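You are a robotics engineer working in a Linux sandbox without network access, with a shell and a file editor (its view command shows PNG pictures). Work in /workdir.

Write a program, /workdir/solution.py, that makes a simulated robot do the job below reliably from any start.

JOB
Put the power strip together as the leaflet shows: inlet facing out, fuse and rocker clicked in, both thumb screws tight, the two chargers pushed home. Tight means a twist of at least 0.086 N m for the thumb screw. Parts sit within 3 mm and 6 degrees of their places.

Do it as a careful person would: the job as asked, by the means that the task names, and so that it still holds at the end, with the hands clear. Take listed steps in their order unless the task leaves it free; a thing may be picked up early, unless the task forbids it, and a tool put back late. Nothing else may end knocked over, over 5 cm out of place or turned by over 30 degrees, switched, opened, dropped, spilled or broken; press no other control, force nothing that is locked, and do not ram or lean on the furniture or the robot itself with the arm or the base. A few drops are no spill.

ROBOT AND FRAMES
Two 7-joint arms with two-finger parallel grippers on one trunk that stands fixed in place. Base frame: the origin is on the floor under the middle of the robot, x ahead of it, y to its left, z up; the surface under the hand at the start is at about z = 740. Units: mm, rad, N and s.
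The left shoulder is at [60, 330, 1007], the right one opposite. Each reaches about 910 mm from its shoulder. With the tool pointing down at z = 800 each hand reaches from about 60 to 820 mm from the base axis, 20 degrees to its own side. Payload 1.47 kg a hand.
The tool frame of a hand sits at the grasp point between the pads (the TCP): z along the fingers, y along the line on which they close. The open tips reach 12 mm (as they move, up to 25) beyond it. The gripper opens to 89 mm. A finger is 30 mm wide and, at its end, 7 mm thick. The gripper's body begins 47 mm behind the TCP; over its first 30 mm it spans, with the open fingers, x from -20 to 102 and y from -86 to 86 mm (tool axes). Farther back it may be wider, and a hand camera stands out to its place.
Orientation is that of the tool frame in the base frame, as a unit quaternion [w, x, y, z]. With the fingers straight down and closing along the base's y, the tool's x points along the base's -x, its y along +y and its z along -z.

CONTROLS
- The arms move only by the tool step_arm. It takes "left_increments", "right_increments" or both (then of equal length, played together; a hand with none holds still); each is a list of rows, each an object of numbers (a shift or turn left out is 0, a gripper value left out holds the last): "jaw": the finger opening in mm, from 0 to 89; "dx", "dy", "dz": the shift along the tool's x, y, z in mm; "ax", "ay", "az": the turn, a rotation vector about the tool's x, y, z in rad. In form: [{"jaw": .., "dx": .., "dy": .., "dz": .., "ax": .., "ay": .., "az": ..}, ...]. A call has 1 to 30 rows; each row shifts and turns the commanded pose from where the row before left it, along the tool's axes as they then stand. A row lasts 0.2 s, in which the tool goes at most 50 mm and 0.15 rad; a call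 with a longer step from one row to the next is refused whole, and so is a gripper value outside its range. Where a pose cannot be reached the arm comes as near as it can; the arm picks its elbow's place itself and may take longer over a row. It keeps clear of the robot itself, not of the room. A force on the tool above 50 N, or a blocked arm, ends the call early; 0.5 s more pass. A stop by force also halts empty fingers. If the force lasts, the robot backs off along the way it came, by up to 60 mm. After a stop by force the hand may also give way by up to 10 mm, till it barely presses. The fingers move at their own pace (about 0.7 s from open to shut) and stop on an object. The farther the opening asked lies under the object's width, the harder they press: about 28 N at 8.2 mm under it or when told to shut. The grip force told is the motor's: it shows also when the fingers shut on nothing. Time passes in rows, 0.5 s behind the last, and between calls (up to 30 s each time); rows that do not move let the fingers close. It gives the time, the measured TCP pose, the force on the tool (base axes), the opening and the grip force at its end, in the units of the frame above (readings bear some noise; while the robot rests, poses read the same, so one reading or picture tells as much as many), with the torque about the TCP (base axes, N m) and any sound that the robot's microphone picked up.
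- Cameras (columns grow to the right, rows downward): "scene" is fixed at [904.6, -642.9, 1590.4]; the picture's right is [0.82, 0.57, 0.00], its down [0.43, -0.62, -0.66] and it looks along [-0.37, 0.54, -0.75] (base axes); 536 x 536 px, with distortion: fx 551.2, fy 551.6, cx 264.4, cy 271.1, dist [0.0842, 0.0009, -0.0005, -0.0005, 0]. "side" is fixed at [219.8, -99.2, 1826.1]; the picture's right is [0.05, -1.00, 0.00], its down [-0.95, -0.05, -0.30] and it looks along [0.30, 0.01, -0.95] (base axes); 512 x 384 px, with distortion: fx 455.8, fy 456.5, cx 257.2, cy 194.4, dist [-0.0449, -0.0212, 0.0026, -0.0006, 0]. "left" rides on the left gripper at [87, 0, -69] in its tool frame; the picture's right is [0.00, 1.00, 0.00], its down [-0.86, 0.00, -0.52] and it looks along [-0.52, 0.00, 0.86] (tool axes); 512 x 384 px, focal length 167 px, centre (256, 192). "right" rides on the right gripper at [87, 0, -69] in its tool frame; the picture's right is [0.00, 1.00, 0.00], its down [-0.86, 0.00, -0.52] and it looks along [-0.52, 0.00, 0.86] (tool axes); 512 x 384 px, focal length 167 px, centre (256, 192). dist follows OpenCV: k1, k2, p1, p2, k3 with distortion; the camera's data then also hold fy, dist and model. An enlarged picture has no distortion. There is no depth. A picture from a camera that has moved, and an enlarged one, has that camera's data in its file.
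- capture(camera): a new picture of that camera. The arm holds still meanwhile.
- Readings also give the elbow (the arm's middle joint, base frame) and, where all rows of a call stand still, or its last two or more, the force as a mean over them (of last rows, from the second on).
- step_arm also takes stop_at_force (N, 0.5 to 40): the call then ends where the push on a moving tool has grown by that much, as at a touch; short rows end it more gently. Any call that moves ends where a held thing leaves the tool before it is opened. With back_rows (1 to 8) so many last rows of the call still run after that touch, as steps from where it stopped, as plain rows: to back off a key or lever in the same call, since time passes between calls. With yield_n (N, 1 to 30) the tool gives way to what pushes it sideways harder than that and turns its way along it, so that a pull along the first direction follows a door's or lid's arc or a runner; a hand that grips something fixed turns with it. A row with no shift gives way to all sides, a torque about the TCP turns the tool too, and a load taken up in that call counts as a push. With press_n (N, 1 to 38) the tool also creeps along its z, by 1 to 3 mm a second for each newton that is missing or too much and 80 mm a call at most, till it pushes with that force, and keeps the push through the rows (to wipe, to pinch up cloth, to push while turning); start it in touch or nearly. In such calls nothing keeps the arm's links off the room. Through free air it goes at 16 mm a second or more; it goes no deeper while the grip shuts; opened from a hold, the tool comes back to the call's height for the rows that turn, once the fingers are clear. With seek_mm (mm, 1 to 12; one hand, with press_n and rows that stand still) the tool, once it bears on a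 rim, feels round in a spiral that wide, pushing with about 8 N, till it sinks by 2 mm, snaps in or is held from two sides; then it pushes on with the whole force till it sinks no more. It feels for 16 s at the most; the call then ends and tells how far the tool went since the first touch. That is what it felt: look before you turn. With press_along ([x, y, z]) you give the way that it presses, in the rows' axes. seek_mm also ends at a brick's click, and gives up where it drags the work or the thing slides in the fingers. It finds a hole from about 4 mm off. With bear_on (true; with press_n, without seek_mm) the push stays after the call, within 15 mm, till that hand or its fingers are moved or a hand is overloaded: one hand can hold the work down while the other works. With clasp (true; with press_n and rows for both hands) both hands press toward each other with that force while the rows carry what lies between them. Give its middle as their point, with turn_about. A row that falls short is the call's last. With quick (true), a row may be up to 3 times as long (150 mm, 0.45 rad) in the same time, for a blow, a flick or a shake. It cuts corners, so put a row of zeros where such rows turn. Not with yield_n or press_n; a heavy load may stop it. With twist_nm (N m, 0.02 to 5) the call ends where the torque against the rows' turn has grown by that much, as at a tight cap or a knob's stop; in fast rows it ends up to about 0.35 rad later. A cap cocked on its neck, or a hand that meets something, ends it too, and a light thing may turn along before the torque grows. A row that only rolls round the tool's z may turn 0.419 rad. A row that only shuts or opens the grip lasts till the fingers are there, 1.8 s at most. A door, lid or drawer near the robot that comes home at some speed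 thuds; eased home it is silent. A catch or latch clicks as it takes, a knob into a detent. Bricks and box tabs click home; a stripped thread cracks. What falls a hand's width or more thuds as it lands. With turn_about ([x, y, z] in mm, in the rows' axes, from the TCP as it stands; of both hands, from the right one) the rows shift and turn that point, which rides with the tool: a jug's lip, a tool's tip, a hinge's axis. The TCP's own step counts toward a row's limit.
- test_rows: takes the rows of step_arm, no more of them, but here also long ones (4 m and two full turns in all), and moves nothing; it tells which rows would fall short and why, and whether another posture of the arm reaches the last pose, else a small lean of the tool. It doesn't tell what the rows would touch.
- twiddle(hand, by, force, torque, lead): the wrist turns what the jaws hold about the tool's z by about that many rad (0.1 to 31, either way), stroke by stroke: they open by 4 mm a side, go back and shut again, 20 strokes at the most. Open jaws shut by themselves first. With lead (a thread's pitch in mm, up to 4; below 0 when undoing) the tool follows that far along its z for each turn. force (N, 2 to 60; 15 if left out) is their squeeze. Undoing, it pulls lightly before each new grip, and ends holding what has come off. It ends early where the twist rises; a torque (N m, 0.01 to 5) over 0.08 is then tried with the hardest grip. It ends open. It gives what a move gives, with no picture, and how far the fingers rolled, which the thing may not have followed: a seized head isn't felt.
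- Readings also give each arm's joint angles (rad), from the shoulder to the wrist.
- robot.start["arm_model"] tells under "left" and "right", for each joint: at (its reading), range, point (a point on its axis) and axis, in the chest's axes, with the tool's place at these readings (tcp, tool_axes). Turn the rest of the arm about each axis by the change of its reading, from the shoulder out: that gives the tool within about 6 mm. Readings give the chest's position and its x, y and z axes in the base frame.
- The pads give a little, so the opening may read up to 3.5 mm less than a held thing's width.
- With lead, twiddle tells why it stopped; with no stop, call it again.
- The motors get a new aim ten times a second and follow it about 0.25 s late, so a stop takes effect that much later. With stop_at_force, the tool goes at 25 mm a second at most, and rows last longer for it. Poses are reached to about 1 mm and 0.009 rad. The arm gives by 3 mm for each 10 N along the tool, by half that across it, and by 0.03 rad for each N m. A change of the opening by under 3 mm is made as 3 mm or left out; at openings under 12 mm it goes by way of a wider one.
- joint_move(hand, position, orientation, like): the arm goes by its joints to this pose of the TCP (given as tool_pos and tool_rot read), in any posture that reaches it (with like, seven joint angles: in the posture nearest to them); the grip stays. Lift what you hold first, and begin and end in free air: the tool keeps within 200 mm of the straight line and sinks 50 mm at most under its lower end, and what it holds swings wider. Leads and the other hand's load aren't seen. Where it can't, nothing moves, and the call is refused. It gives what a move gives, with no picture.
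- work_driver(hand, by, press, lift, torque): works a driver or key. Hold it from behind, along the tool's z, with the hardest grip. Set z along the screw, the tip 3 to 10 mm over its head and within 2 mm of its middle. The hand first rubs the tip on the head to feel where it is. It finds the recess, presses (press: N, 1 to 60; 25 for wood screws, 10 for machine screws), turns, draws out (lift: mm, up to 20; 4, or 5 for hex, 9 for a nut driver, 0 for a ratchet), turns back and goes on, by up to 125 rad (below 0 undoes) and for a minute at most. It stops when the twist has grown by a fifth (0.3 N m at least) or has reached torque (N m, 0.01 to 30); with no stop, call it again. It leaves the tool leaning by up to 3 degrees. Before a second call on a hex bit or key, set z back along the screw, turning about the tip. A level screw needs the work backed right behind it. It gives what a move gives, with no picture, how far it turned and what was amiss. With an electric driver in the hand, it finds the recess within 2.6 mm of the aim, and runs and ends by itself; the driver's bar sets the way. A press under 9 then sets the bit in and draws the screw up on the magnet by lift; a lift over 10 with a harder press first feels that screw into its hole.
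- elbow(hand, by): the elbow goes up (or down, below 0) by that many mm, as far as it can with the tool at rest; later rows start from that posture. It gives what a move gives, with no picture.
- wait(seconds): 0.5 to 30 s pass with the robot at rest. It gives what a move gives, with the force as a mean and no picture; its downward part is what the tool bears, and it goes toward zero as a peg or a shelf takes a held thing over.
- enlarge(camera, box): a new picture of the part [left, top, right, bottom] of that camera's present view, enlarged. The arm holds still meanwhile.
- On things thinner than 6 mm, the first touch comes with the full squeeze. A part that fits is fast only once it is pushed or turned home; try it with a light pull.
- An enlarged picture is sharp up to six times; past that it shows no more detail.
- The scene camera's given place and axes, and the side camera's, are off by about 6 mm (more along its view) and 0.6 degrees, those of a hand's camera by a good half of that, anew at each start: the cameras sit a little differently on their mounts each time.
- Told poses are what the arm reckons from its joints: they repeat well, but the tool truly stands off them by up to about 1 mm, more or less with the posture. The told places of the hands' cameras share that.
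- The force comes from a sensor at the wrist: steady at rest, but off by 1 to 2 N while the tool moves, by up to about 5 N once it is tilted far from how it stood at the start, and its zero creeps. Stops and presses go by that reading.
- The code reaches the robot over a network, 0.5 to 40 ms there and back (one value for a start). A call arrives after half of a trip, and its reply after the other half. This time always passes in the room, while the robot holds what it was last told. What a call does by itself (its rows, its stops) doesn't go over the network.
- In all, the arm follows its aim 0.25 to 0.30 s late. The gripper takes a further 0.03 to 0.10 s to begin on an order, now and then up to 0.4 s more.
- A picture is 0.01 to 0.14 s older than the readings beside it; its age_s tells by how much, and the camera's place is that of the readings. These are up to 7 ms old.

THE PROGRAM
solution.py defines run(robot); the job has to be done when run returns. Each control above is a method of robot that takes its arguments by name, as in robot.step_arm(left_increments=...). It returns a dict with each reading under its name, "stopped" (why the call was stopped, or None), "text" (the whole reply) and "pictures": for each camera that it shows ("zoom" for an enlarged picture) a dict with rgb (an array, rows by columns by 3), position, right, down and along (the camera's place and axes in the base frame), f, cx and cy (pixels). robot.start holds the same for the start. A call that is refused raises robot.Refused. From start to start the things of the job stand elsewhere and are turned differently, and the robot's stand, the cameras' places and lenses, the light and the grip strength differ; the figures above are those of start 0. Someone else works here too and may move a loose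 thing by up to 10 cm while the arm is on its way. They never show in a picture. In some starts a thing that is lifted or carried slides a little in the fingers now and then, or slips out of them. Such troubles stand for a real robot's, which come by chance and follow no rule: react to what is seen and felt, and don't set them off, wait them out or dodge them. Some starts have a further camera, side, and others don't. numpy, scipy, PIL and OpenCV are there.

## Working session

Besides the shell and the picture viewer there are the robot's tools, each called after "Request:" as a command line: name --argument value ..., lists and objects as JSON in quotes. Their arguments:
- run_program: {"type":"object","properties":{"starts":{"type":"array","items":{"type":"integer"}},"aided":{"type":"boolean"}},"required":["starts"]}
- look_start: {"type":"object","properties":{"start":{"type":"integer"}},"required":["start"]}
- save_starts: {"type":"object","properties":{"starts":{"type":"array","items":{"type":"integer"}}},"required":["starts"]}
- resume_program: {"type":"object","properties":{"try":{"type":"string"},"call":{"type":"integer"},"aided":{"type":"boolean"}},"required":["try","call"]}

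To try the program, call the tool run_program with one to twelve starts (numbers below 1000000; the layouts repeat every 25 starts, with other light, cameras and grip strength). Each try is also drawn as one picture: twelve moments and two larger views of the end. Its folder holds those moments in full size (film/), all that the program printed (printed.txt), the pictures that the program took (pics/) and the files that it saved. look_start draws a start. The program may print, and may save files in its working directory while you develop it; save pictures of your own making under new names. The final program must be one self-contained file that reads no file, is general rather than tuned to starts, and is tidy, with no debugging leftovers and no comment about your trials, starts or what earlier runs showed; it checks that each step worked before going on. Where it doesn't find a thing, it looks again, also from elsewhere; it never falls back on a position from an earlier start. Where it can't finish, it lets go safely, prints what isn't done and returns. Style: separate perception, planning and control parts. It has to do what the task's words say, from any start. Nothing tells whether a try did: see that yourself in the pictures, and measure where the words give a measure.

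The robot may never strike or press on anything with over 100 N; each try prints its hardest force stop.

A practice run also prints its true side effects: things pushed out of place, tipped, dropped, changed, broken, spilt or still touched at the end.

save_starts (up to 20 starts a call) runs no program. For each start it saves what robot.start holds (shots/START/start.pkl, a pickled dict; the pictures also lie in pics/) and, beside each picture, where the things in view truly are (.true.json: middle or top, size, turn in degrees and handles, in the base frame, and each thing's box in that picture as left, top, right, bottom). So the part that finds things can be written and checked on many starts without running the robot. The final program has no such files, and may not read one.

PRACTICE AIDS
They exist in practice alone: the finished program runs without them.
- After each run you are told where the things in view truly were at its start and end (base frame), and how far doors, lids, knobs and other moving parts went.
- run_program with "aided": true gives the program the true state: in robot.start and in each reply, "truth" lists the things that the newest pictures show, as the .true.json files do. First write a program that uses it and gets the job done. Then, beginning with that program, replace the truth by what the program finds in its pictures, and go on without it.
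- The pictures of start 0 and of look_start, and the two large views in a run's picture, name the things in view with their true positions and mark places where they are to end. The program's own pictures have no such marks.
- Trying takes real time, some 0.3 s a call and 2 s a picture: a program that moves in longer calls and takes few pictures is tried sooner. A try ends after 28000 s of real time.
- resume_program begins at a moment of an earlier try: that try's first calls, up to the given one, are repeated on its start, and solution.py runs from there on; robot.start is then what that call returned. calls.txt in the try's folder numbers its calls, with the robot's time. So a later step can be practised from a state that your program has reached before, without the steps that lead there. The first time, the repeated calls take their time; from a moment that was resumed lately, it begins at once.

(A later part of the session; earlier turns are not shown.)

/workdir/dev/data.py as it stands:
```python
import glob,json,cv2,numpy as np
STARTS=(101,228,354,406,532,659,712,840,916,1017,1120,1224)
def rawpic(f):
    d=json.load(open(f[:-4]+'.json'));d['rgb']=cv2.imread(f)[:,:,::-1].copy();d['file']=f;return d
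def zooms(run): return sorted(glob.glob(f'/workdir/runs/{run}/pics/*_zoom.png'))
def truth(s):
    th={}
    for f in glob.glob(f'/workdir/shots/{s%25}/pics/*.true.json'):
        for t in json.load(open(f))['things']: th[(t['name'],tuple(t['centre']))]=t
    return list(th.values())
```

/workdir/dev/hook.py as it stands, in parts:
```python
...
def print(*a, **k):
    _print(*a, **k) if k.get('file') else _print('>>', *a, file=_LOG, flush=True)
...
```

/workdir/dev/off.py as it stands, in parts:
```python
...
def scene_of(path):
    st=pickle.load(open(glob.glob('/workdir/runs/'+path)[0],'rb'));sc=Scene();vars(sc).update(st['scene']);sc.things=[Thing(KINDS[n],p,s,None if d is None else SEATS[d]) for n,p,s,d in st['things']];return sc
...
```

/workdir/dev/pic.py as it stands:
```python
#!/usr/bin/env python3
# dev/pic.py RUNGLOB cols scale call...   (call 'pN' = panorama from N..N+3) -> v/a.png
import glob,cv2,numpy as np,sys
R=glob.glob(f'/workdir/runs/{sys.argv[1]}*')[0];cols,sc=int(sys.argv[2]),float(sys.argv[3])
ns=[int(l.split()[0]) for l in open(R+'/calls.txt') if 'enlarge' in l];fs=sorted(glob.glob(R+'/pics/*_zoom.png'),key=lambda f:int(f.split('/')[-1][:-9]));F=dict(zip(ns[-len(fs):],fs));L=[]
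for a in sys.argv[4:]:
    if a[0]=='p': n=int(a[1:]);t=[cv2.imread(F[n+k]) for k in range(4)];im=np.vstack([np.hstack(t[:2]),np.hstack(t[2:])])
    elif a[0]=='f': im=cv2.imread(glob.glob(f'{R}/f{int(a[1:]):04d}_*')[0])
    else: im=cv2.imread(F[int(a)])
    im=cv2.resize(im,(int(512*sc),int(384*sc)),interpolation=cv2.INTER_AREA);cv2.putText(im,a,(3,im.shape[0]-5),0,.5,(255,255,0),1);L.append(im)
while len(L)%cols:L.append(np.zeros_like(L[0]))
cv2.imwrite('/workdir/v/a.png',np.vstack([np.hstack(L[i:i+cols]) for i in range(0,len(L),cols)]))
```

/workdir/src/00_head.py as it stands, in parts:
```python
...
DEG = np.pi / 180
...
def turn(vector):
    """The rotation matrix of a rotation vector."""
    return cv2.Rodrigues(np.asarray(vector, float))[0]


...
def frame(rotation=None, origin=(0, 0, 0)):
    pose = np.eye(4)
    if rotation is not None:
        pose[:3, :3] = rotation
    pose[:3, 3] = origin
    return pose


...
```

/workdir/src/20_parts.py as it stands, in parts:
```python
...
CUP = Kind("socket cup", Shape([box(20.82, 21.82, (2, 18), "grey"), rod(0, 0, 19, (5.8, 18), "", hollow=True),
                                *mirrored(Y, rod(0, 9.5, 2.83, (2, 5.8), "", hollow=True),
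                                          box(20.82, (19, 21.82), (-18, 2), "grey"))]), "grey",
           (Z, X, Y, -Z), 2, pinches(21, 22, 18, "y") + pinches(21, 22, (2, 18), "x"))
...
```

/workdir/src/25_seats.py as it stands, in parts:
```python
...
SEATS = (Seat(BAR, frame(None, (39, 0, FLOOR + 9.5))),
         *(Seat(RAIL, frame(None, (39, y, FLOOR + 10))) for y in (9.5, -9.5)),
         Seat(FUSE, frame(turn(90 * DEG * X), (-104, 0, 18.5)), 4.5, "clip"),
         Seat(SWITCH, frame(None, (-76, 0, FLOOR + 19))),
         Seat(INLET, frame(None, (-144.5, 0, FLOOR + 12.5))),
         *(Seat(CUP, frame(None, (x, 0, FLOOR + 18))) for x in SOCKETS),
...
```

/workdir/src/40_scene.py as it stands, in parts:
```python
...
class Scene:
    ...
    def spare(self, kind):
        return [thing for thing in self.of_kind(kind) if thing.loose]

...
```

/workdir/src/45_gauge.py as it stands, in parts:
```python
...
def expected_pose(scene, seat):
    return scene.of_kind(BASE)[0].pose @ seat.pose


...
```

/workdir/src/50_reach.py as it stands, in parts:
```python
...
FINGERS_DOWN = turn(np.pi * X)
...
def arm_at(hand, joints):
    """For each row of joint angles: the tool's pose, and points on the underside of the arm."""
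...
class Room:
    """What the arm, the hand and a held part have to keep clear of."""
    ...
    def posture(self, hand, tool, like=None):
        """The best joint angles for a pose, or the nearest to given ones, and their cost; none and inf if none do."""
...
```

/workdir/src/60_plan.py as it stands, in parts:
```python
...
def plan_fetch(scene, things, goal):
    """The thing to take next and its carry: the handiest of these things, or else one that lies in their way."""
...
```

View /workdir/v/a.png

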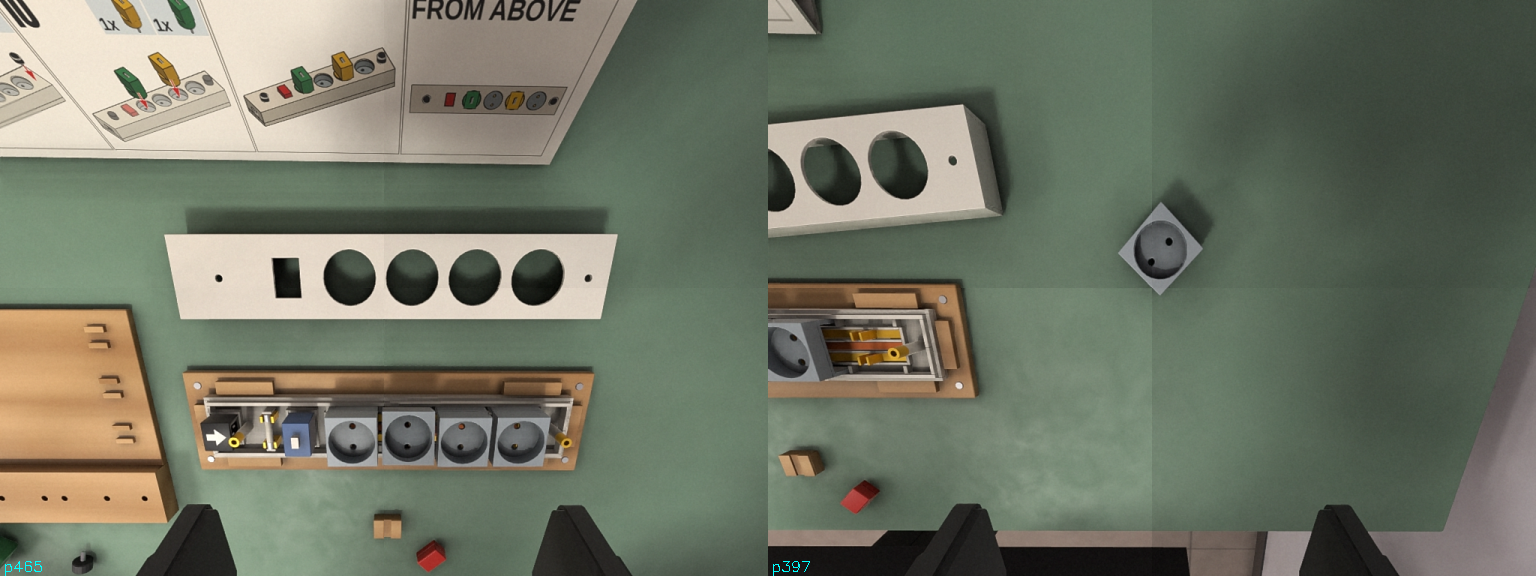

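```bash
cd /workdir && for r in 016_start1316 ; do awk '/STEP 10/,/STEP 11/' runs/$r/log.txt | grep "high\|held\|seek\|3.5}\|plan\|misfit" | cut -c1-260; done; echo; awk '/STEP 10/,/STEP 11/' runs/016_start1307/log.txt | grep "high\|held\|seek\|3.5}\|plan\|misfit\|>>\|inspect\|locate base e0.[1-9]" | sed 's/{.press_n.*}/SEEK/; s/stopped in row.*/st/' | cut -c1-210
```

```text
 plan cover [ 700.15 -106.59  756.29] 1.8s ('right', 'w', 58.0, 'lean', 0, 0, 'cost', 1.1, True, array([ 0.  ,  0.  , 11.21]))
  fit#512 held cover e0.86 c0.97 seen0.43 d [-0.36 -0.17 -0.09] [-0.03 -0.08  0.2 ] at [ 699.08 -108.05  786.11] 0.86/0.86
  fit#515 held cover e0.83 c0.97 seen0.43 d [-0.06  0.    0.  ] [-0.01 -0.06  0.04] at [584.44 -30.04 830.98] 0.83/0.83
  fit#518 held cover e0.88 c0.96 seen0.43 d [-0.02  0.02 -0.02] [ 0.05 -0.03 -0.02] at [584.33 -30.13 810.86] 0.88/0.89
  #519 t623.4 step r n30 j {'stop_at_force': 3.5} [585.1 -29.8 787.1] F [ 0.4 -0.4 -0.7] w 58.0 28.0  stopped in row 30 (right hand): force
  high 0.14
  misfit [-3.18 -1.14 -0.04  0.21]
  misfit [ 0.22 -0.34 -0.06  0.16]

 plan cover [837.82 -47.87 756.19] 2.2s ('right', 'w', 58.0, 'lean', 36, 30, 'cost', 3.69, True, array([ 0.  ,  0.  , 27.81]))
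  fit#455 held cover e0.80 c0.68 seen0.80 d [-1.46  0.45 -0.27] [-17.24   0.38  10.43] at [837.36 -48.46 791.78] 0.29/0.80
  fit#457 held cover e0.83 c0.65 seen0.80 d [-0.11  0.15 -0.01] [ 0.   -0.05 -0.09] at [684.44  18.29 830.62] 0.83/0.84
  fit#460 held cover e0.80 c0.54 seen0.80 d [-0.03  0.08 -0.04] [ 0.07 -0.02 -0.09] at [684.5   18.51 810.72] 0.80/0.81
  #461 t566.4 step r n30 j {'stop_at_force': 3.5} [677.9   3.6 801.5] F [0.7 0.3 0.9] w 63.6 27.5  st
  high 3.78
  #462 t576.9 step r n2 j SEEK [678.7   4.1 798.9] F [ 0.6 -0.1  1.3] w 64.0 28.0  the right tool went since the first touch: [0.6, 0.6, -2.4] st
  high 1.03
  fit#466 locate base e0.79 c0.31 seen0.05 d [-0.99  0.45  0.04] [-0.    0.   -0.05] at [683.76  19.39 747.04] 
  fit#467 inspect cover e0.89 c0.69 seen0.74 d [ 1.23 -1.02  2.33] [0.65 0.2  0.27] at [684.99  18.37 777.87] 0.70/0.89
  misfit [1.02 1.23 2.33 0.73]
  fit#469 locate base e0.67 c0.75 seen0.18 d [1.6  1.99 1.01] [ 0.01 -0.01 -0.09] at [685.36  21.38 748.01] 
  fit#470 inspect cover e0.94 c0.78 seen1.00 d [-0.41 -2.66  0.03] [ 0.06 -0.    0.34] at [684.95  18.71 776.54] 0.94/0.97
  misfit [ 2.67 -0.4   0.03  0.34]
  fit#472 locate base e0.77 c0.68 seen0.12 d [-0.39 -1.19  0.99] [-0.01 -0.    0.15] at [684.97  20.19 747.99] 
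  fit#473 inspect cover e0.95 c0.05 seen0.85 d [ 0.14 -1.84  0.03] [0.02 0.   0.18] at [685.11  18.36 776.53] 0.95/0.97
  misfit None
>> cover: the cover doesn't sit as it should
 plan cover [684.05 -13.47 779.28] 0.0s ('left', 'w', 58.0, 'lean', 2, 0, 'cost', 2.06, True, array([-0.  ,  0.  , 15.21]))
>> cover: no free way was found for the arm
 plan cover [684.05 -13.47 779.28] 0.0s ('left', 'w', 58.0, 'lean', 2, 0, 'cost', 3.47, True, array([ 0.  ,  0.  , 11.21]))
>> cover: no free way was found for the arm
 plan cover [684.05 -13.47 779.28] 0.3s ('left', 'w', 58.0, 'lean', 2, 0, 'cost', 5.24, True, array([-0.  ,  0.  , 28.21]))
>> cover: a move fell short: out of reach
 plan cover [684.05 -13.47 779.28] 0.3s ('right', 'w', 58.0, 'lean', 31, 30, 'cost', 5.06, False, array([-0.  ,  0.  , 16.81]))
  fit#539 held cover e0.73 c0.20 seen0.55 d [ 0.24 -0.17  0.01] [-0.17 -0.03 -0.01] at [685.22 -13.84 833.92] 0.73/0.72
  fit#543 held cover e0.74 c0.91 seen0.55 d [ 0.01  0.14 -0.01] [ 0.05 -0.01 -0.01] at [ 592.25 -168.71  786.67] 0.74/0.75
  #545 t665.6 step r n9 j {'stop_at_force': 3.5} [ 588.2 -161.4  770.8] F [ 0.6 -0.3 -0.9] w 58.0 28.1  st
 plan cover [ 592.65 -168.86  756.5 ] 0.0s ('left', 'w', 58.0, 'lean', 30, 30, 'cost', 1.64, True, array([-0.  ,  0.  , 16.81]))
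  fit#558 held cover e0.73 c0.96 seen0.54 d [0.28 0.07 0.08] [ 0.19 -0.01 -0.12] at [ 592.58 -168.32  786.54] 0.73/0.73
  fit#562 held cover e0.71 c0.96 seen0.55 d [0.01 0.04 0.05] [ 0.2  -0.02  0.15] at [684.52  20.16 830.97] 0.71/0.71
  fit#565 held cover e0.70 c0.96 seen0.55 d [-0.02 -0.06 -0.01] [0.05 0.01 0.02] at [684.53  20.27 811.43] 0.70/0.70
  #566 t695.1 step l n30 j {'stop_at_force': 3.5} [685.3  29.1 819.1] F [ 0.2  0.  -0.3] w 58.0 28.1  st
  high 28.01
  #567 t698.4 step l n2 j SEEK [685.4  28.9 807.1] F [-0.1 -0.3  1.2] w 58.0 28.0  the left tool went since the first touch: [-0.2, 0.4, -10.3] st
  high 15.64
  fit#569 held cover e0.67 c0.96 seen0.56 d [-0.24  0.06  0.07] [ 0.22 -2.52  0.24] at [685.53  21.46 840.08] 0.55/0.67
  fit#572 held cover e0.69 c0.95 seen0.56 d [ 0.02 -0.06 -0.09] [-0.06 -0.01 -0.02] at [684.99  20.76 811.67] 0.69/0.70
  #573 t705.4 step l n30 j {'stop_at_force': 3.5} [685.8  29.  817.6] F [ 0.2 -0.2 -0.3] w 58.0 28.0  st
  high 26.8
  #574 t708.5 step l n2 j SEEK [685.7  29.1 806.3] F [ 0.1 -0.5  0.8] w 58.0 27.8  the left tool went since the first touch: [-0.1, 0.4, -9.3] st
  high 15.12
  fit#576 held cover e0.69 c0.97 seen0.58 d [ 0.12  0.05 -0.53] [ 0.01 -2.91  0.07] at [686.49  20.69 840.06] 0.56/0.69
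  fit#579 held cover e0.69 c0.96 seen0.58 d [-0.   -0.09 -0.06] [-0.06  0.    0.  ] at [685.34  19.8  811.33] 0.69/0.69
  #580 t715.3 step l n30 j {'stop_at_force': 3.5} [685.3  29.5 817.4] F [ 0.5 -0.8 -0.3] w 58.0 27.7  st
  high 27.66
  #581 t718.6 step l n2 j SEEK [685.8  29.3 805.7] F [ 0.3 -0.7  1.5] w 58.0 27.3  the left tool went since the first touch: [-0.2, 0.3, -9.8] st
  high 15.57
  fit#583 held cover e0.66 c0.96 seen0.60 d [ 0.07  0.08 -0.53] [ 0.08 -3.21  0.03] at [685.47  21.27 839.11] 0.54/0.66
>> cover: the cover doesn't go into its seat
  #585 t728.8 step l n30 j {'stop_at_force': 3.5} [685.9  29.4 810.9] F [ 0.3 -0.6 -1.2] w 58.0 27.9 
  #586 t730.3 step l n30 j {'stop_at_force': 3.5} [686.   28.9 805.6] F [ 0.  -0.2  0.3] w 58.0 28.1  st
 plan cover [685.47 -12.34 789.99] 0.0s ('right', 'w', 58.0, 'lean', 9, 15, 'cost', 4.26, True, array([-14.  ,   0.  ,  25.67]))
>> cover: no free way was found for the arm
 plan cover [685.47 -12.34 789.99] 0.2s ('right', 'w', 58.0, 'lean', 9, 15, 'cost', 5.81, True, array([14.  ,  0.  , 28.67]))
>> cover: no free way was found for the arm
 plan cover [685.47 -12.34 789.99] 0.4s ('right', 'w', 58.0, 'lean', 36, 30, 'cost', 5.0, False, array([-0.  ,  0.  , 16.81]))
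  fit#617 held cover e0.89 c0.45 seen0.56 d [ 0.32 -0.22  0.34] [-0.1  -0.09 -0.08] at [684.63 -12.53 843.42] 0.89/0.92
  fit#621 held cover e0.93 c0.95 seen0.55 d [-0.09  0.19  0.26] [ 0. -0. -0.] at [ 592.47 -168.82  786.94] 0.93/0.94
  #623 t786.4 step r n10 j {'stop_at_force': 3.5} [ 587.7 -160.6  772.2] F [ 0.  -0.9  1.5] w 58.0 28.1  st
 plan cover [ 592.24 -168.19  756.5 ] 0.0s ('right', 'w', 58.0, 'lean', 30, 30, 'cost', 1.88, True, array([ 0.  ,  0.  , 16.81]))
  fit#637 held cover e0.89 c0.60 seen0.52 d [ 0.34 -0.04 -0.15] [ 0.02 -0.02 -0.12] at [ 591.96 -168.08  786.15] 0.89/0.90
  fit#640 held cover e0.91 c0.66 seen0.52 d [-0.08 -0.02 -0.1 ] [-0.15 -0.02 -0.09] at [684.69  20.07 832.1 ] 0.91/0.92
  fit#643 held cover e0.91 c0.68 seen0.52 d [ 0.01  0.08 -0.08] [-0.08 -0.02 -0.08] at [685.11  19.05 811.78] 0.91/0.91
  #644 t820.2 step r n30 j {'stop_at_force': 3.5} [684.8  11.4 791.3] F [ 0.6 -0.5 -0.7] w 58.0 28.2 
  #645 t821.7 step r n3 j {'stop_at_force': 3.5} [685.2  11.5 789.8] F [ 0.5 -0.4  0.7] w 58.0 27.5  st
  high -0.84
  fit#649 locate base e0.72 c0.86 seen0.12 d [0.19 0.96 1.58] [ 0.05 -0.01  0.04] at [685.16  21.15 748.58] 
  fit#650 inspect cover e0.92 c0.26 seen0.73 d [ 0.13 -1.23 -0.08] [-0.08  0.   -0.07] at [685.28  19.89 777.  ] 0.92/0.97
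  misfit [ 1.23  0.12 -0.08  0.1 ]
```

```bash
cd /workdir && sed -n 176,215p runs/016_start1300/log.txt | cut -c1-170 | grep -v "follow inlet"; echo; sed -n 736,747p runs/016_start1316/log.txt | cut -c1-170; echo; sed -n 972,984p runs/016_start1303/log.txt | cut -c1-170; sed -n 1002,1005p runs/016_start1303/log.txt | cut -c1-170
```

```text
== state 3 call 176 cpu 51
STEP 3 fuse
 plan fuse [425.6  -66.79 743.11] 18.2s ('left', 'w', 32.0, 'lean', 0, 15, 'cost', 5.14, True, array([11.  ,  0.  , 23.97]))
  #177 t194.7 join l n0 j  [425.9 -55.9 817.5] F [ 0.4 -0.2  0.8] w 88.8 0.0 dq 0.03
  fit#179 follow fuse e0.74 c0.92 seen1.00 d [ 0.89 -0.57  0.43] [ 0.    0.   -0.11] at [426.49 -67.37 743.54] 
  #180 t197.1 step l n4 j37.0  [425.8 -56.  817.3] F [ 0.2 -0.2  0.5] w 36.6 0.0 
  #181 t197.9 step l n1 j  [426.8 -56.  817.1] F [ 0.2 -0.4  0.4] w 36.6 0.0 
  #182 t200.0 step l n10 j {'stop_at_force': 5} [426.9 -56.7 789.9] F [ 0.4 -0.6  1.2] w 36.6 0.1  stopped in row 8 (left hand): force
>> fuse: the hand met something on its way down
  #183 t201.6 step l n5 j  [426.7 -56.5 835.1] F [ 0.4 -0.4  0.4] w 36.6 0.1 
  #184 t203.3 step l n4 j89.0  [426.7 -56.5 835. ] F [ 0.2 -0.2  0.5] w 88.8 0.1 
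== state 3b call 184 cpu 69
STEP 3 fuse
 plan fuse [426.49 -67.37 743.54] 22.5s ('right', 'w', 32.0, 'lean', 15, 30, 'cost', 5.44, True, array([-14.  ,   0.  ,  22.25]))
  #185 t227.1 join l n0 j  [470.5 278.8 968.3] F [ 0.  -0.4  0.6] w 88.8 0.1 dq 0.01
  #186 t229.3 join l n0 j  [ 290.1  470.3 1019.8] F [ 0.3 -0.2  0.3] w 88.8 0.1 dq 0.02
  #187 t232.1 join r n0 j  [426.9 -60.2 819. ] F [ 0.1  0.  -0.2] w 88.8 0.1 dq 0.02
  fit#189 follow fuse e0.82 c0.88 seen1.00 d [-0.47 -0.07 -0.39] [-0.   -0.   -0.24] at [426.02 -67.43 743.15] 
  #190 t234.3 step r n4 j37.0  [426.9 -60.1 819. ] F [ 0.   0.  -0.2] w 36.6 0.1 
  #191 t235.8 step r n1 j  [426.3 -59.5 819.3] F [0.1 0.  0.3] w 36.6 0.1 
  #192 t238.1 step r n10 j {'stop_at_force': 5} [426.7 -59.8 785.6] F [0.3 0.1 1.1] w 36.6 0.5  stopped in row 9 (right hand): force
>> fuse: the hand met something on its way down
  #193 t239.7 step r n5 j  [426.1 -60.1 830.7] F [ 0.1 -0.2  0.2] w 36.6 0.1 
  #194 t241.4 step r n4 j89.0  [426.1 -60.1 830.7] F [ 0.2 -0.1 -0.1] w 88.8 0.0 
== state 3c call 194 cpu 92
STEP 3 fuse
 plan fuse [426.02 -67.43 743.15] 32.3s ('right', 'w', 32.0, 'lean', 30, 30, 'cost', 5.69, True, array([14.  ,  0.  , 22.25]))
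  #195 t267.3 join r n0 j  [426.3 -68.  819.3] F [-0.3  0.4  0.6] w 88.8 0.0 dq 0.03
  fit#197 follow fuse e0.76 c0.58 seen1.00 d [-0.03  0.26  0.48] [-0.  -0.   0.2] at [425.99 -67.17 743.63] 
  #198 t269.5 step r n4 j37.0  [426.1 -68.3 819.5] F [-0.4  0.3  0.2] w 37.4 0.1 
  #199 t270.2 step r n1 j  [426.1 -68.3 819.5] F [-0.6  0.2  0.5] w 37.4 0.2 
  #200 t272.8 step r n10 j {'stop_at_force': 5} [426.  -68.2 771.2] F [-0.2  0.4  0.5] w 37.4 0.0 
  #201 t274.4 step r n12 j {'stop_at_force': 3} [425.7 -68.4 768.8] F [-0.4  0.5  1.4] w 37.4 0.2  stopped in row 5 (right hand): force
  #202 t275.1 step r n1 j  [425.7 -68.  770.8] F [-0.1  0.2  0.8] w 37.4 0.0 
  #203 t276.5 step r n3 j0.0  [425.7 -68.  770.8] F [-0.3  0.4  0.7] w 31.8 27.8 
  #204 t278.1 step r n5 j  [425.7 -68.3 804.1] F [-0.4  0.4  0.4] w 31.8 28.1 
  fit#205 held fuse e0.78 c0.88 seen0.91 d [0.65 0.01 0.67] [-0.14 -0.    0.27] at [425.94 -66.99 776.9 ] 0.78/0.83

  fit#631 locate cover e0.83 c0.94 seen0.32 d [ 0.03 -0.45 -0.5 ] [ 0.06 -0.01 -0.09] at [584.52 -29.76 775.  ] 
  fit#632 inspect thumb screw e0.86 c1.00 seen1.00 d [0.6  0.35 5.7 ] [-0.02  0.03  0.  ] at [ 585.3  -174.43  797.04] 0.54/0.86
  misfit [-0.35  0.61  5.7   0.04]
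  #633 t929.9 step r n4 j34.0  [ 585.2 -174.1  869.8] F [ 0.1  0.  -0.1] w 34.0 0.0 
  #634 t932.3 step r n9 j {'stop_at_force': 5} [ 584.5 -174.3  824.4] F [0.1 0.5 0.2] w 34.0 0.1 
  #635 t982.5 twid r n0 j {'by': 16, 'force': 15, 'torque': 0.12, 'lead': 0.7} [ 585.  -175.5  822.8] F [ 0.5  0.3 -0.1] w 26.5 0.1  fingers rolled: 16.005 strokes: 6
  fit#636 locate cover e0.87 c0.95 seen0.32 d [-0.22 -1.3  -0.28] [-0.01  0.09  0.04] at [584.3  -31.03 775.22] 
  fit#637 inspect thumb screw e0.83 c1.00 seen0.94 d [0.   0.22 2.55] [-0.2  0.1  0. ] at [ 584.6  -175.81  794.3 ] 0.30/0.83
  misfit [-0.22  0.01  2.55  0.22]
  #638 t984.9 step r n29 j {'stop_at_force': 5} [ 585.2 -178.4  825.2] F [ 0.5 -0.3  1. ] w 26.5 0.0  right hand out of reach, approached as far as the arm can: row 7 (ro
>> thumb screw: the hand met something on its way down
  #639 t986.4 step r n5 j  [ 584.8 -180.8  868.4] F [ 0.6 -0.1 -0.2] w 26.5 0.0 

  #817 t1384.0 join l n0 j  [ 436.8 -225.   910.1] F [ 1.1 -0.8 -0.4] w 88.7 0.0 dq 0.05
  #818 t1384.9 join l n0 j  [ 436.5 -225.4  870.9] F [ 1.1 -0.4 -0.5] w 88.7 0.1 dq 0.05
  fit#819 locate cover e0.82 c0.94 seen0.38 d [-0.58  0.53 -0.35] [ 0.01  0.01 -0.04] at [435.65 -79.91 775.15] 
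  fit#820 inspect thumb screw e0.88 c0.48 seen1.00 d [ 0.39 -0.85  5.65] [-0.18  0.03  0.04] at [ 436.17 -225.77  797.26] 0.55/0.88
  misfit [0.85 0.39 5.65 0.19]
  #821 t1387.1 step l n4 j34.0  [ 436.3 -224.9  870.3] F [ 1.2 -0.9 -0.5] w 33.7 0.1 
  #822 t1389.6 step l n10 j {'stop_at_force': 5} [ 435.2 -224.7  824.9] F [ 1.1 -0.9 -0.5] w 33.7 0.0 
  #823 t1440.5 twid l n0 j {'by': 16, 'force': 15, 'torque': 0.12, 'lead': 0.7} [ 436.6 -224.6  824.4] F [ 0.9 -0.8 -0.5] w 27.5 0.1  fingers rolled: 16.005 strokes: 6
  fit#824 locate cover e0.83 c0.95 seen0.26 d [0.43 0.21 0.58] [-0.07  0.02  0.06] at [436.07 -79.69 776.08] 
  fit#825 inspect thumb screw e0.79 c1.00 seen0.93 d [-0.25  0.3   2.92] [-0.14  0.01  0.  ] at [ 436.09 -224.38  795.68] 0.52/0.79
  misfit [-0.3  -0.25  2.92  0.14]
  #826 t1443.0 step l n29 j {'stop_at_force': 5} [ 431.9 -225.9  823.6] F [ 1.  -0.7  0.5] w 27.5 0.1  left hand out of reach, approached as far as the arm can: row 7 (ro
>> thumb screw: the hand met something on its way down
  fit#840 inspect thumb screw e0.78 c1.00 seen0.93 d [0.84 0.47 0.13] [ 0.   -0.04  0.04] at [ 437.34 -224.15  792.78] 0.78/0.81
  misfit [-0.46  0.84  0.13  0.04]
  #841 t1517.4 step l n29 j {'stop_at_force': 5} [ 431.4 -225.1  818.6] F [ 1.2 -0.5 -0.1] w 27.5 0.1  left hand out of reach, approached as far as the arm can: row 18 (r
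>> thumb screw: the hand met something on its way down
```

```bash
cd /workdir && sed -n 700,790p runs/016_start1303/log.txt | cut -c1-150 | grep -v "step . n[0-9]* j[0-9. ]* \[\|join"
```

```text
 plan rocker [ 283.04 -126.23  748.06] 2.0s ('left', 'w', 18.0, 'lean', 0, 0, 'cost', 1.5, True, array([ 0.  ,  0.  , 25.46]))
  fit#602 follow rocker e0.74 c1.00 seen1.00 d [ 0.72 -1.56  0.16] [ 0.03 -0.02  0.41] at [ 283.76 -127.79  748.22] 
  #605 t951.3 step l n10 j {'stop_at_force': 5} [ 283.8 -127.3  772.8] F [ 0.2  0.1 -0.6] w 32.5 0.0 
  fit#608 held rocker e0.89 c1.00 seen0.51 d [-0.72  0.06  0.33] [ 0.    0.36 -0.06] at [ 283.92 -129.3   778.19] 0.89/0.90
  fit#611 held rocker e0.92 c1.00 seen0.51 d [ 0.79 -0.1  -1.04] [-0.24  2.63  0.12] at [436.43  -3.95 826.82] 0.76/0.92
  fit#612 locate cover e0.81 c0.98 seen0.45 d [-1.18 -0.4   0.3 ] [-0.01  0.    0.1 ] at [434.58 -80.45 775.8 ] 
  #613 t961.7 step l n5 j {'stop_at_force': 5} [436.5  -4.4 830.3] F [ 0.2  0.  -0.3] w 18.0 27.8 
  fit#614 held rocker e0.89 c0.91 seen0.63 d [ 0.36 -0.23 -0.33] [0.03 0.13 0.4 ] at [435.59  -4.07 806.02] 0.89/0.90
  #615 t964.6 step l n12 j {'stop_at_force': 3.5} [436.4  -4.7 820.3] F [-0.2  0.3  0.7] w 18.0 27.7  stopped in row 12 (left hand): force
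  high 0.6
  fit#619 locate cover e0.79 c0.98 seen0.50 d [0.32 0.23 0.07] [-0.02 -0.04 -0.  ] at [434.9  -80.23 775.57] 
  fit#620 inspect rocker e0.87 c0.87 seen0.87 d [ 2.24 -0.18  4.39] [-0.96 -1.94 -0.5 ] at [437.12  -4.4  797.44] 0.77/0.87
  misfit [0.18 2.24 4.39 2.22]
  fit#622 locate cover e0.95 c1.00 seen0.55 d [ 0.17 -0.2   0.21] [-0.03 -0.    0.06] at [435.09 -80.43 775.71] 
  fit#623 inspect rocker e0.93 c1.00 seen1.00 d [ 0.01 -0.09  8.53] [ 0.66  0.37 -0.64] at [435.    -4.51 801.7 ] 0.65/0.93
  misfit [0.09 0.01 8.53 0.99]
  fit#625 locate cover e0.94 c1.00 seen0.37 d [-0.42 -0.95  0.37] [ 0.02 -0.   -0.03] at [434.67 -81.39 775.87] 
  fit#626 inspect rocker e0.92 c1.00 seen1.00 d [-0.59  0.59  9.8 ] [ 0.83  0.22 -0.62] at [434.03  -4.81 803.19] 0.62/0.92
  misfit [-0.59 -0.59  9.8   1.06]
  FORGET rocker [434.  -5. 803.] fill
>> rocker: the rocker doesn't sit as it should
== state 11b call 627 cpu 151
STEP 11 rocker
  fit#633 follow rocker e0.90 c1.00 seen1.00 d [  0.55   0.47 -12.97] [ 1.65  0.44 -0.03] at [435.76  -4.5  800.95] 
  ident#633 rocker e0.90 c1.00 seen1.00 s0.90 [436.  -5. 801.] [-0. -0.  1.]
 plan rocker [435.76  -4.5  800.95] 0.2s ('left', 'w', 18.0, 'lean', 0, 0, 'cost', 1.56, True, array([ 0.  ,  0.  , 25.46]))
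  fit#635 follow rocker e0.71 c0.81 seen1.00 d [-4.49 -0.72 -0.91] [ 0.    0.02 -0.18] at [431.27  -5.22 800.05] 
  #638 t989.6 step l n11 j {'stop_at_force': 5} [431.1  -5.1 825.4] F [ 0.2 -0.2 -0.3] w 32.5 0.1 
>> rocker: the fingers shut to 0.0 mm, not on the rocker
== state 11c call 642 cpu 153
STEP 11 rocker
 plan rocker [431.27  -5.22 800.05] 0.2s ('left', 'w', 26.0, 'lean', 0, 0, 'cost', 1.8, True, array([-0.  ,  0.  , 25.32]))
  fit#644 follow rocker e0.82 c0.85 seen0.83 d [ 3.91  2.47 -1.67] [ 0.01 -0.03  1.75] at [435.17  -2.75 798.37] 
  #647 t1008.4 step l n11 j {'stop_at_force': 5} [435.   -2.9 823. ] F [ 0.5  0.  -0.4] w 40.5 0.1 
  fit#650 held rocker e0.83 c1.00 seen0.74 d [-2.94 -0.07  4.93] [-1.65  0.15  0.42] at [434.33  -5.79 823.82] 0.63/0.83
  fit#652 held rocker e0.81 c1.00 seen0.85 d [-0.08 -0.05  0.09] [-0.38 -0.02 -0.21] at [434.    -5.83 825.61] 0.81/0.78
  fit#653 locate cover e0.93 c1.00 seen0.36 d [0.59 0.67 0.6 ] [-0.12  0.   -0.04] at [435.26 -80.71 776.1 ] 
  #654 t1014.1 step l n4 j {'stop_at_force': 5} [436.5  -2.  835.7] F [ 0.4 -0.3 -0.6] w 26.0 27.8 
  fit#655 held rocker e0.87 c1.00 seen0.74 d [ 0.4   0.26 -0.43] [-0.1   0.05 -0.22] at [435.72  -4.81 805.9 ] 0.87/0.88
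  #656 t1017.4 step l n12 j {'stop_at_force': 3.5} [436.7  -1.9 823.8] F [0.4 0.  0. ] w 26.0 27.8  stopped in row 12 (left hand): force
  high -1.52
  fit#660 locate cover e0.91 c1.00 seen0.51 d [-0.06  0.48  0.68] [-0.07  0.   -0.01] at [435.2  -80.29 776.18] 
  fit#661 inspect rocker e0.89 c1.00 seen0.80 d [0.2  1.   2.44] [-0.26 -0.24  0.31] at [435.42  -3.26 796.02] 0.72/0.89
  misfit [-1.    0.2   2.44  0.48]
  fit#663 locate cover e0.79 c0.95 seen0.43 d [ 0.23  0.74 -0.14] [-0.01 -0.01 -0.07] at [435.42 -79.59 775.36] 
  #665 t1031.7 step l n9 j {'stop_at_force': 5} [435.9  -3.5 833.6] F [ 0.6 -0.3 -0.7] w 0.0 23.0 
  #666 t1034.0 step l n12 j {'stop_at_force': 3.5} [436.4  -4.2 827. ] F [0.5 0.1 0. ] w 0.0 21.6  stopped in row 9 (left hand): force
  #667 t1035.1 step l n3 j {'press_n': 8, 'press_along': [0.0, -0.0, 1.0]} [437.2  -5.  826.8] F [-1.2  1.4  9. ] w 0.0 22.1 
  #668 t1036.3 step l n3 j {'press_n': 14, 'press_along': [-0.0, -0.0, 1.0]} [437.4  -5.3 826.6] F [-2.9  3.  14.6] w 0.0 21.9 
  #669 t1037.5 step l n3 j {'press_n': 19, 'press_along': [-0.0, 0.0, 1.0]} [437.5  -5.3 826.4] F [-3.4  3.8 19.6] w 0.0 21.6 
  #670 t1038.6 step l n3 j {'press_n': 24, 'press_along': [-0.0, 0.0, 1.0]} [437.1  -4.7 825.4] F [-4.1  4.1 23.4] w 0.0 22.2  heard: snap
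  fit#673 locate cover e0.83 c0.98 seen0.41 d [ 0.44 -0.74 -0.02] [ 0.01 -0.06 -0.16] at [435.86 -80.33 775.48] 
  fit#674 inspect rocker e0.87 c1.00 seen0.62 d [-0.57  1.1  -0.14] [2.54 2.72 1.52] at [435.61  -3.23 792.85] 0.75/0.87
  misfit [-1.1  -0.57 -0.14  4.02]
== state 12 call 674 cpu 156
```

```bash
cd /workdir && dev/pic.py '016*1303' 4 0.75 f608 f611 f620 f623 f635 f644 f650 f674
```

```text
(no output)
```

View /workdir/v/a.png

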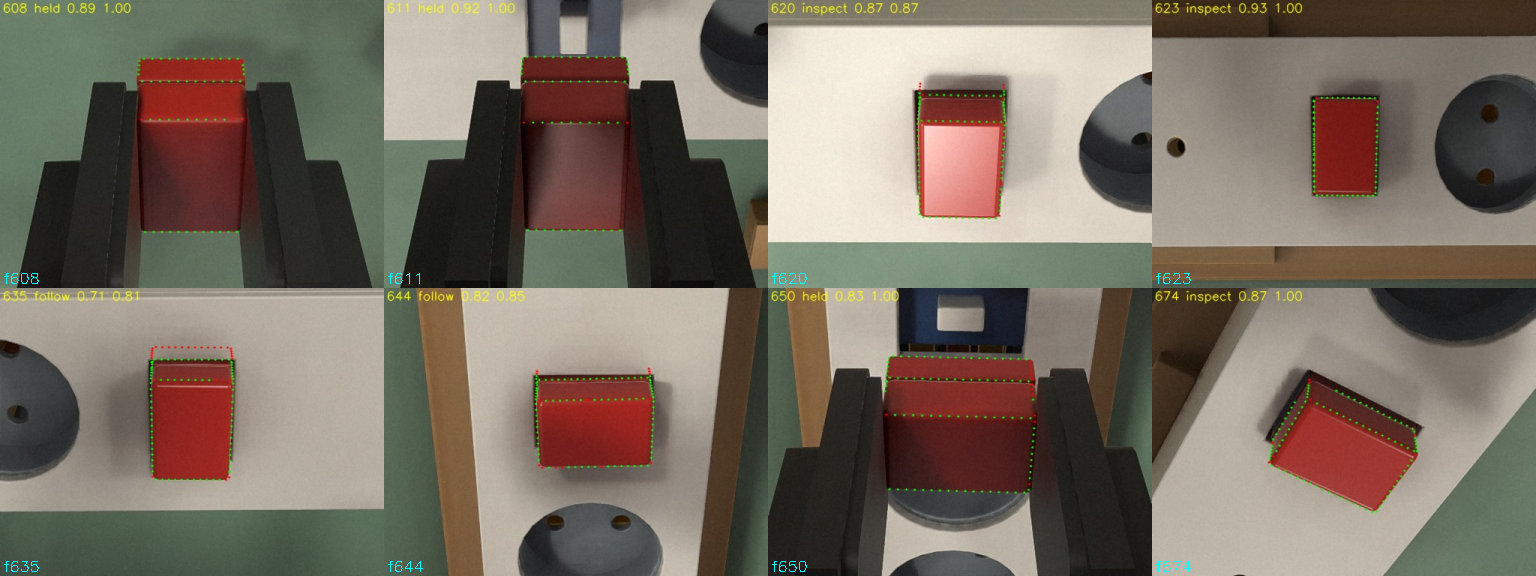

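```bash
cd /workdir && cat > /tmp/t1.py <<'E'
exec(open('/workdir/dev/off.py').read())
sc=scene_of('016*1303/state_9.pkl');seat=SEATS[9];goal=expected_pose(sc,seat)
th,tr=plan_fetch(sc,sc.spare(CUP),goal);print(tr.hand,tr.source.joints,tr.target.joints)
print(arm_at(tr.hand,np.linspace(tr.source.joints,tr.target.joints,7))[0][:,:3,3].round())
room=Room(sc)
for p in [(290,-470,1020),(300,-386,800),(400,-386,800),(435,-189,800),(300,-200,800),(300,0,800),(580,-100,800),(400,-330,1000),(250,-330,1000),(600,-330,1000),(500,-600,800)]:
  for yaw in (0,90,-90,180):
    T=frame(turn(yaw*DEG*Z)@FINGERS_DOWN,p);j,c=room.posture('right',T);print(p,yaw,j,round(c,2))
E
OMP_NUM_THREADS=1 python3 /tmp/t1.py
```

```text
right [-1.44  0.47  1.47  2.6   2.32 -0.66 -0.15] [-0.09  0.11  0.44  2.5  -0.09  0.55 -1.15]
[[ 300. -386.  781.]
 [ 392. -394.  770.]
 [ 469. -354.  777.]
 [ 506. -285.  788.]
 [ 500. -218.  793.]
 [ 467. -182.  792.]
 [ 435. -189.  794.]]
(290, -470, 1020) 0 [-0.55 -0.74  0.    2.51  0.    1.37 -0.55] 0.01
(290, -470, 1020) 90 [-0.47 -0.74 -0.06  2.51 -0.04  1.37 -2.08] 0.09
(290, -470, 1020) -90 [-0.59 -0.74  0.03  2.51  0.02  1.37  1.  ] 0.02
(290, -470, 1020) 180 [-0.63 -0.74  0.06  2.51  0.04  1.37  2.55] 0.13
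(300, -386, 800) 0 [-2.05 -0.51  1.55  2.59 -2.34 -0.74  1.98] 0.65
(300, -386, 800) 90 [-2.06 -0.47  1.56  2.58 -2.38 -0.72  0.45] 0.57
(300, -386, 800) -90 [ 1.6  -0.48 -1.56  2.59  2.37 -0.72 -0.9 ] 0.58
(300, -386, 800) 180 [-1.54  0.44  1.56  2.58  2.41 -0.7   0.62] 0.57
(400, -386, 800) 0 [-0.05 -0.08 -0.11  2.69 -0.02  0.53 -0.15] 0.0
(400, -386, 800) 90 [ 0.45 -0.1  -0.63  2.69 -0.11  0.53 -1.65] 0.06
(400, -386, 800) -90 [-0.61 -0.09  0.46  2.69  0.08  0.53  1.35] 0.04
(400, -386, 800) 180 [-0.99 -0.12  0.85  2.69  0.18  0.54  2.85] 0.17
(435, -189, 800) 0 [ 0.45  0.08 -0.09  2.5   0.01  0.56  0.35] 0.0
(435, -189, 800) 90 [-0.15  0.09  0.5   2.5  -0.08  0.57 -1.15] 0.03
(435, -189, 800) -90 [ 0.99  0.1  -0.62  2.5   0.11  0.57  1.85] 0.07
(435, -189, 800) 180 [-0.52  0.13  0.87  2.49 -0.18  0.57 -2.65] 0.15
(300, -200, 800) 0 [-0.69  0.52  1.46  2.49  2.34 -0.76 -1.75] 0.64
(300, -200, 800) 90 [ 1.67  0.5  -1.44  2.49 -2.37 -0.75  1.2 ] 0.6
(300, -200, 800) -90 [-0.67  0.49  1.43  2.48  2.38 -0.74 -0.23] 0.57
(300, -200, 800) 180 [ 1.66  0.47 -1.41  2.48 -2.41 -0.72 -0.32] 0.57
(300, 0, 800) 0 [ 1.24  0.11 -0.3   2.47  0.06  0.57  0.9 ] 0.02
(300, 0, 800) 90 [ 0.73  0.1   0.21  2.47 -0.04  0.57 -0.6 ] 0.01
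(300, 0, 800) -90 [ 1.64  0.13 -0.68  2.47  0.15  0.58  2.4 ] 0.12
(300, 0, 800) 180 [ 0.31  0.13  0.62  2.47 -0.14  0.58 -2.1 ] 0.09
(580, -100, 800) 0 [ 0.45  0.53 -0.03  1.82  0.02  0.79  0.4 ] 0.0
(580, -100, 800) 90 [ 0.36  0.54  0.06  1.82 -0.04  0.79 -1.12] 0.03
(580, -100, 800) -90 [ 0.53  0.54 -0.13  1.81  0.09  0.79  1.93] 0.08
(580, -100, 800) 180 [ 0.27  0.54  0.16  1.81 -0.11  0.8  -2.65] 0.14
(400, -330, 1000) 0 [-0.   -0.46  0.    2.39  0.    1.22  0.  ] 0.0
(400, -330, 1000) 90 [ 0.05 -0.46 -0.05  2.39 -0.02  1.22 -1.55] 0.05
(400, -330, 1000) -90 [-0.05 -0.46  0.05  2.39  0.02  1.22  1.55] 0.05
(400, -330, 1000) 180 [ 0.7  -0.57 -0.58  2.38 -0.31  1.27 -2.85] 0.25
(250, -330, 1000) 0 [-0.   -1.08  0.    2.71  0.    1.5   0.  ] 0.0
(250, -330, 1000) 90 [ 0.03 -1.08 -0.02  2.71 -0.02  1.5  -1.55] 0.05
(250, -330, 1000) -90 [-0.03 -1.08  0.02  2.71  0.02  1.5   1.55] 0.05
(250, -330, 1000) 180 [ 0.39 -1.12 -0.25  2.71 -0.22  1.54 -2.85] 0.3
(600, -330, 1000) 0 [ 0.    0.22 -0.    1.68  0.    1.25  0.  ] 0.0
(600, -330, 1000) 90 [-0.12  0.22  0.13  1.68 -0.03  1.25 -1.55] 0.05
(600, -330, 1000) -90 [ 0.12  0.22 -0.13  1.68  0.03  1.25  1.55] 0.05
(600, -330, 1000) 180 [-0.96  0.45  1.18  1.66 -0.43  1.32 -2.85] 0.29
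(500, -600, 800) 0 [-0.61  0.39  0.06  2.05 -0.04  0.7  -0.52] 0.01
(500, -600, 800) 90 [-0.72  0.4   0.17  2.05 -0.1   0.71 -2.05] 0.09
(500, -600, 800) -90 [-0.44  0.39 -0.11  2.05  0.06  0.7   0.98] 0.02
(500, -600, 800) 180 [-0.34  0.4  -0.22  2.05  0.13  0.71  2.5 ] 0.13
```

```bash
cd /workdir && for r in 1300 1316 1307 1303; do echo "# $r"; grep -n "REFUSED\| join \| plan \|>>" runs/016_start$r/log.txt | sed 's/F \[.*\] w/w/; s/ n0 j //; s/joint_move it found.*//; s/array.*//; s/t[0-9.]* join//' | awk '/REFUSED/{if(!r){print p2; print p1}; r++; next} {if(r){print "   R x" r " -> " $0; r=0}; if($0~/plan/)p2=$0; else p1=$0}' | cut -c1-140; done
```

```text
# 1300
# 1316
166: plan earth bar [700.13 326.14 742.27] 2.2s ('left', 'w', 13.5, 'lean', 0, 66, 'cost', 9.37, False, 
168:  #159  l [712.1 326.9 815.7] w 88.4 0.1 dq 0.02
   R x1 -> 183:>> earth bar: no free way was found for the arm
821: plan yellow charger [444.59 388.4  757.66] 4.0s ('left', 'w', 36.0, 'lean', 55, 45, 'cost', 2.81, True, 
822:  #698  l [413.5 407.7 817.9] w 88.7 0.1 dq 0.14
   R x1 -> 834:  #709  l [584.2 -74.8 922.1] w 36.0 28.2 dq 0.02
# 1307
358: plan socket cup [ 608.57 -161.18  758.14] 0.1s ('left', 'w', 44.0, 'lean', 15, 15, 'cost', 1.41, True, 
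368:  #315  l [595.4 -90.6 852.8] w 44.1 27.9 dq 0.03
   R x4 -> 377:>> socket cup: no free way was found for the arm
782: plan rocker [ 547.56 -251.17  748.12] 1.9s ('right', 'w', 18.0, 'lean', 15, 15, 'cost', 1.99, True, 
783:  #651  r [ 548.  -258.4  826.4] w 88.3 0.0 dq 0.00
   R x1 -> 793:  #660  r [ 547.7 -259.5  885.9] w 18.1 28.1 dq 0.01
782: plan rocker [ 547.56 -251.17  748.12] 1.9s ('right', 'w', 18.0, 'lean', 15, 15, 'cost', 1.99, True, 
793:  #660  r [ 547.7 -259.5  885.9] w 18.1 28.1 dq 0.01
   R x1 -> 796:  #662  r [539.8 -62.7 850.1] w 18.1 27.8 dq 0.00
852: plan thumb screw [699.8  328.82 756.95] 6.9s ('left', 'w', 18.0, 'lean', 15, 75, 'cost', 5.37, True, 
863:  #720  l [554.9 478.4 838.8] w 18.1 28.0 dq 0.02
   R x4 -> 872:>> thumb screw: no free way was found for the arm
1065: plan yellow charger [558.92 -80.13 757.57] 0.1s ('right', 'w', 36.0, 'lean', 55, 45, 'cost', 2.84, True, 
1077:  #898  r [535.8 -67.5 890.3] w 35.9 27.7 dq 0.02
   R x4 -> 1086:>> yellow charger: no free way was found for the arm
# 1303
398: plan socket cup [ 299.98 -386.51  758.29] 0.1s ('right', 'w', 44.0, 'lean', 0, 0, 'cost', 1.47, True, 
400:  #351  r [ 299.6 -385.9  831.3] w 88.7 0.0 dq 0.06
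   R x4 -> 416:>> socket cup: no free way was found for the arm
430: plan socket cup [ 320.75 -380.74  759.06] 0.1s ('right', 'w', 44.0, 'lean', 0, 0, 'cost', 1.52, True, 
432:  #377  r [ 320.4 -380.3  832.6] w 88.4 0.1 dq 0.03
   R x2 -> 444:  #387  r [ 483.3 -407.7  850.5] w 44.0 28.1 dq 0.02
430: plan socket cup [ 320.75 -380.74  759.06] 0.1s ('right', 'w', 44.0, 'lean', 0, 0, 'cost', 1.52, True, 
444:  #387  r [ 483.3 -407.7  850.5] w 44.0 28.1 dq 0.02
   R x2 -> 449:>> socket cup: no free way was found for the arm
462: plan socket cup [ 507.01 -423.51  758.96] 0.4s ('right', 'w', 44.0, 'lean', 30, 30, 'cost', 1.97, True, 
463:  #402  r [ 515.8 -414.1  832.7] w 88.4 0.0 dq 0.01
   R x2 -> 475:  #412  r [ 435.1 -201.2  905.8] w 44.0 28.3 dq 0.07
793: plan thumb screw [277.38 246.57 748.86] 1.1s ('right', 'w', 18.0, 'lean', 60, 30, 'cost', 4.52, True, 
795:  #676  r [ 500.1 -206.6  977.6] w 88.4 0.2 dq 0.15
   R x4 -> 804:>> thumb screw: no free way was found for the arm
866: plan thumb screw [393.03 360.77 748.87] 1.0s ('left', 'w', 18.0, 'lean', 15, 75, 'cost', 4.77, True, 
879:  #741  l [384.5 374.4 857.6] w 18.0 27.9 dq 0.02
   R x4 -> 888:>> thumb screw: no free way was found for the arm
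903: plan thumb screw [398.26 419.03 748.85] 1.0s ('left', 'w', 18.0, 'lean', 15, 75, 'cost', 4.66, True, 
915:  #771  l [487.4 160.2 855.4] w 17.2 27.8 dq 0.02
   R x4 -> 924:>> thumb screw: no free way was found for the arm
1032: plan green charger [300.04 348.56 757.53] 4.0s ('left', 'w', 36.0, 'lean', 55, 45, 'cost', 3.16, True, 
1044:  #871  l [329.9 300.  959.2] w 36.0 27.4 dq 0.04
   R x3 -> 1051:  #875  l [ 507.1   89.  1085.3] w 36.0 27.3 dq 0.02
1032: plan green charger [300.04 348.56 757.53] 4.0s ('left', 'w', 36.0, 'lean', 55, 45, 'cost', 3.16, True, 
1051:  #875  l [ 507.1   89.  1085.3] w 36.0 27.3 dq 0.02
   R x1 -> 1054:>> green charger: no free way was found for the arm
1032: plan green charger [300.04 348.56 757.53] 4.0s ('left', 'w', 36.0, 'lean', 55, 45, 'cost', 3.16, True, 
1057:  #878  l [ 506.9   87.9 1195.6] w 36.0 27.9 dq 0.01
   R x1 -> 1060:  #880  l [524.1  21.3 915.4] w 36.0 28.0 dq 0.12
1123: plan yellow charger [674.68 313.72 760.63] 3.5s ('left', 'w', 36.0, 'lean', 41, 60, 'cost', 2.75, True, 
1135:  #947  l [629.7 244.6 958.9] w 36.0 27.7 dq 0.05
   R x2 -> 1140:  #950  l [ 653.    26.1 1029.3] w 36.0 27.9 dq 0.12
```

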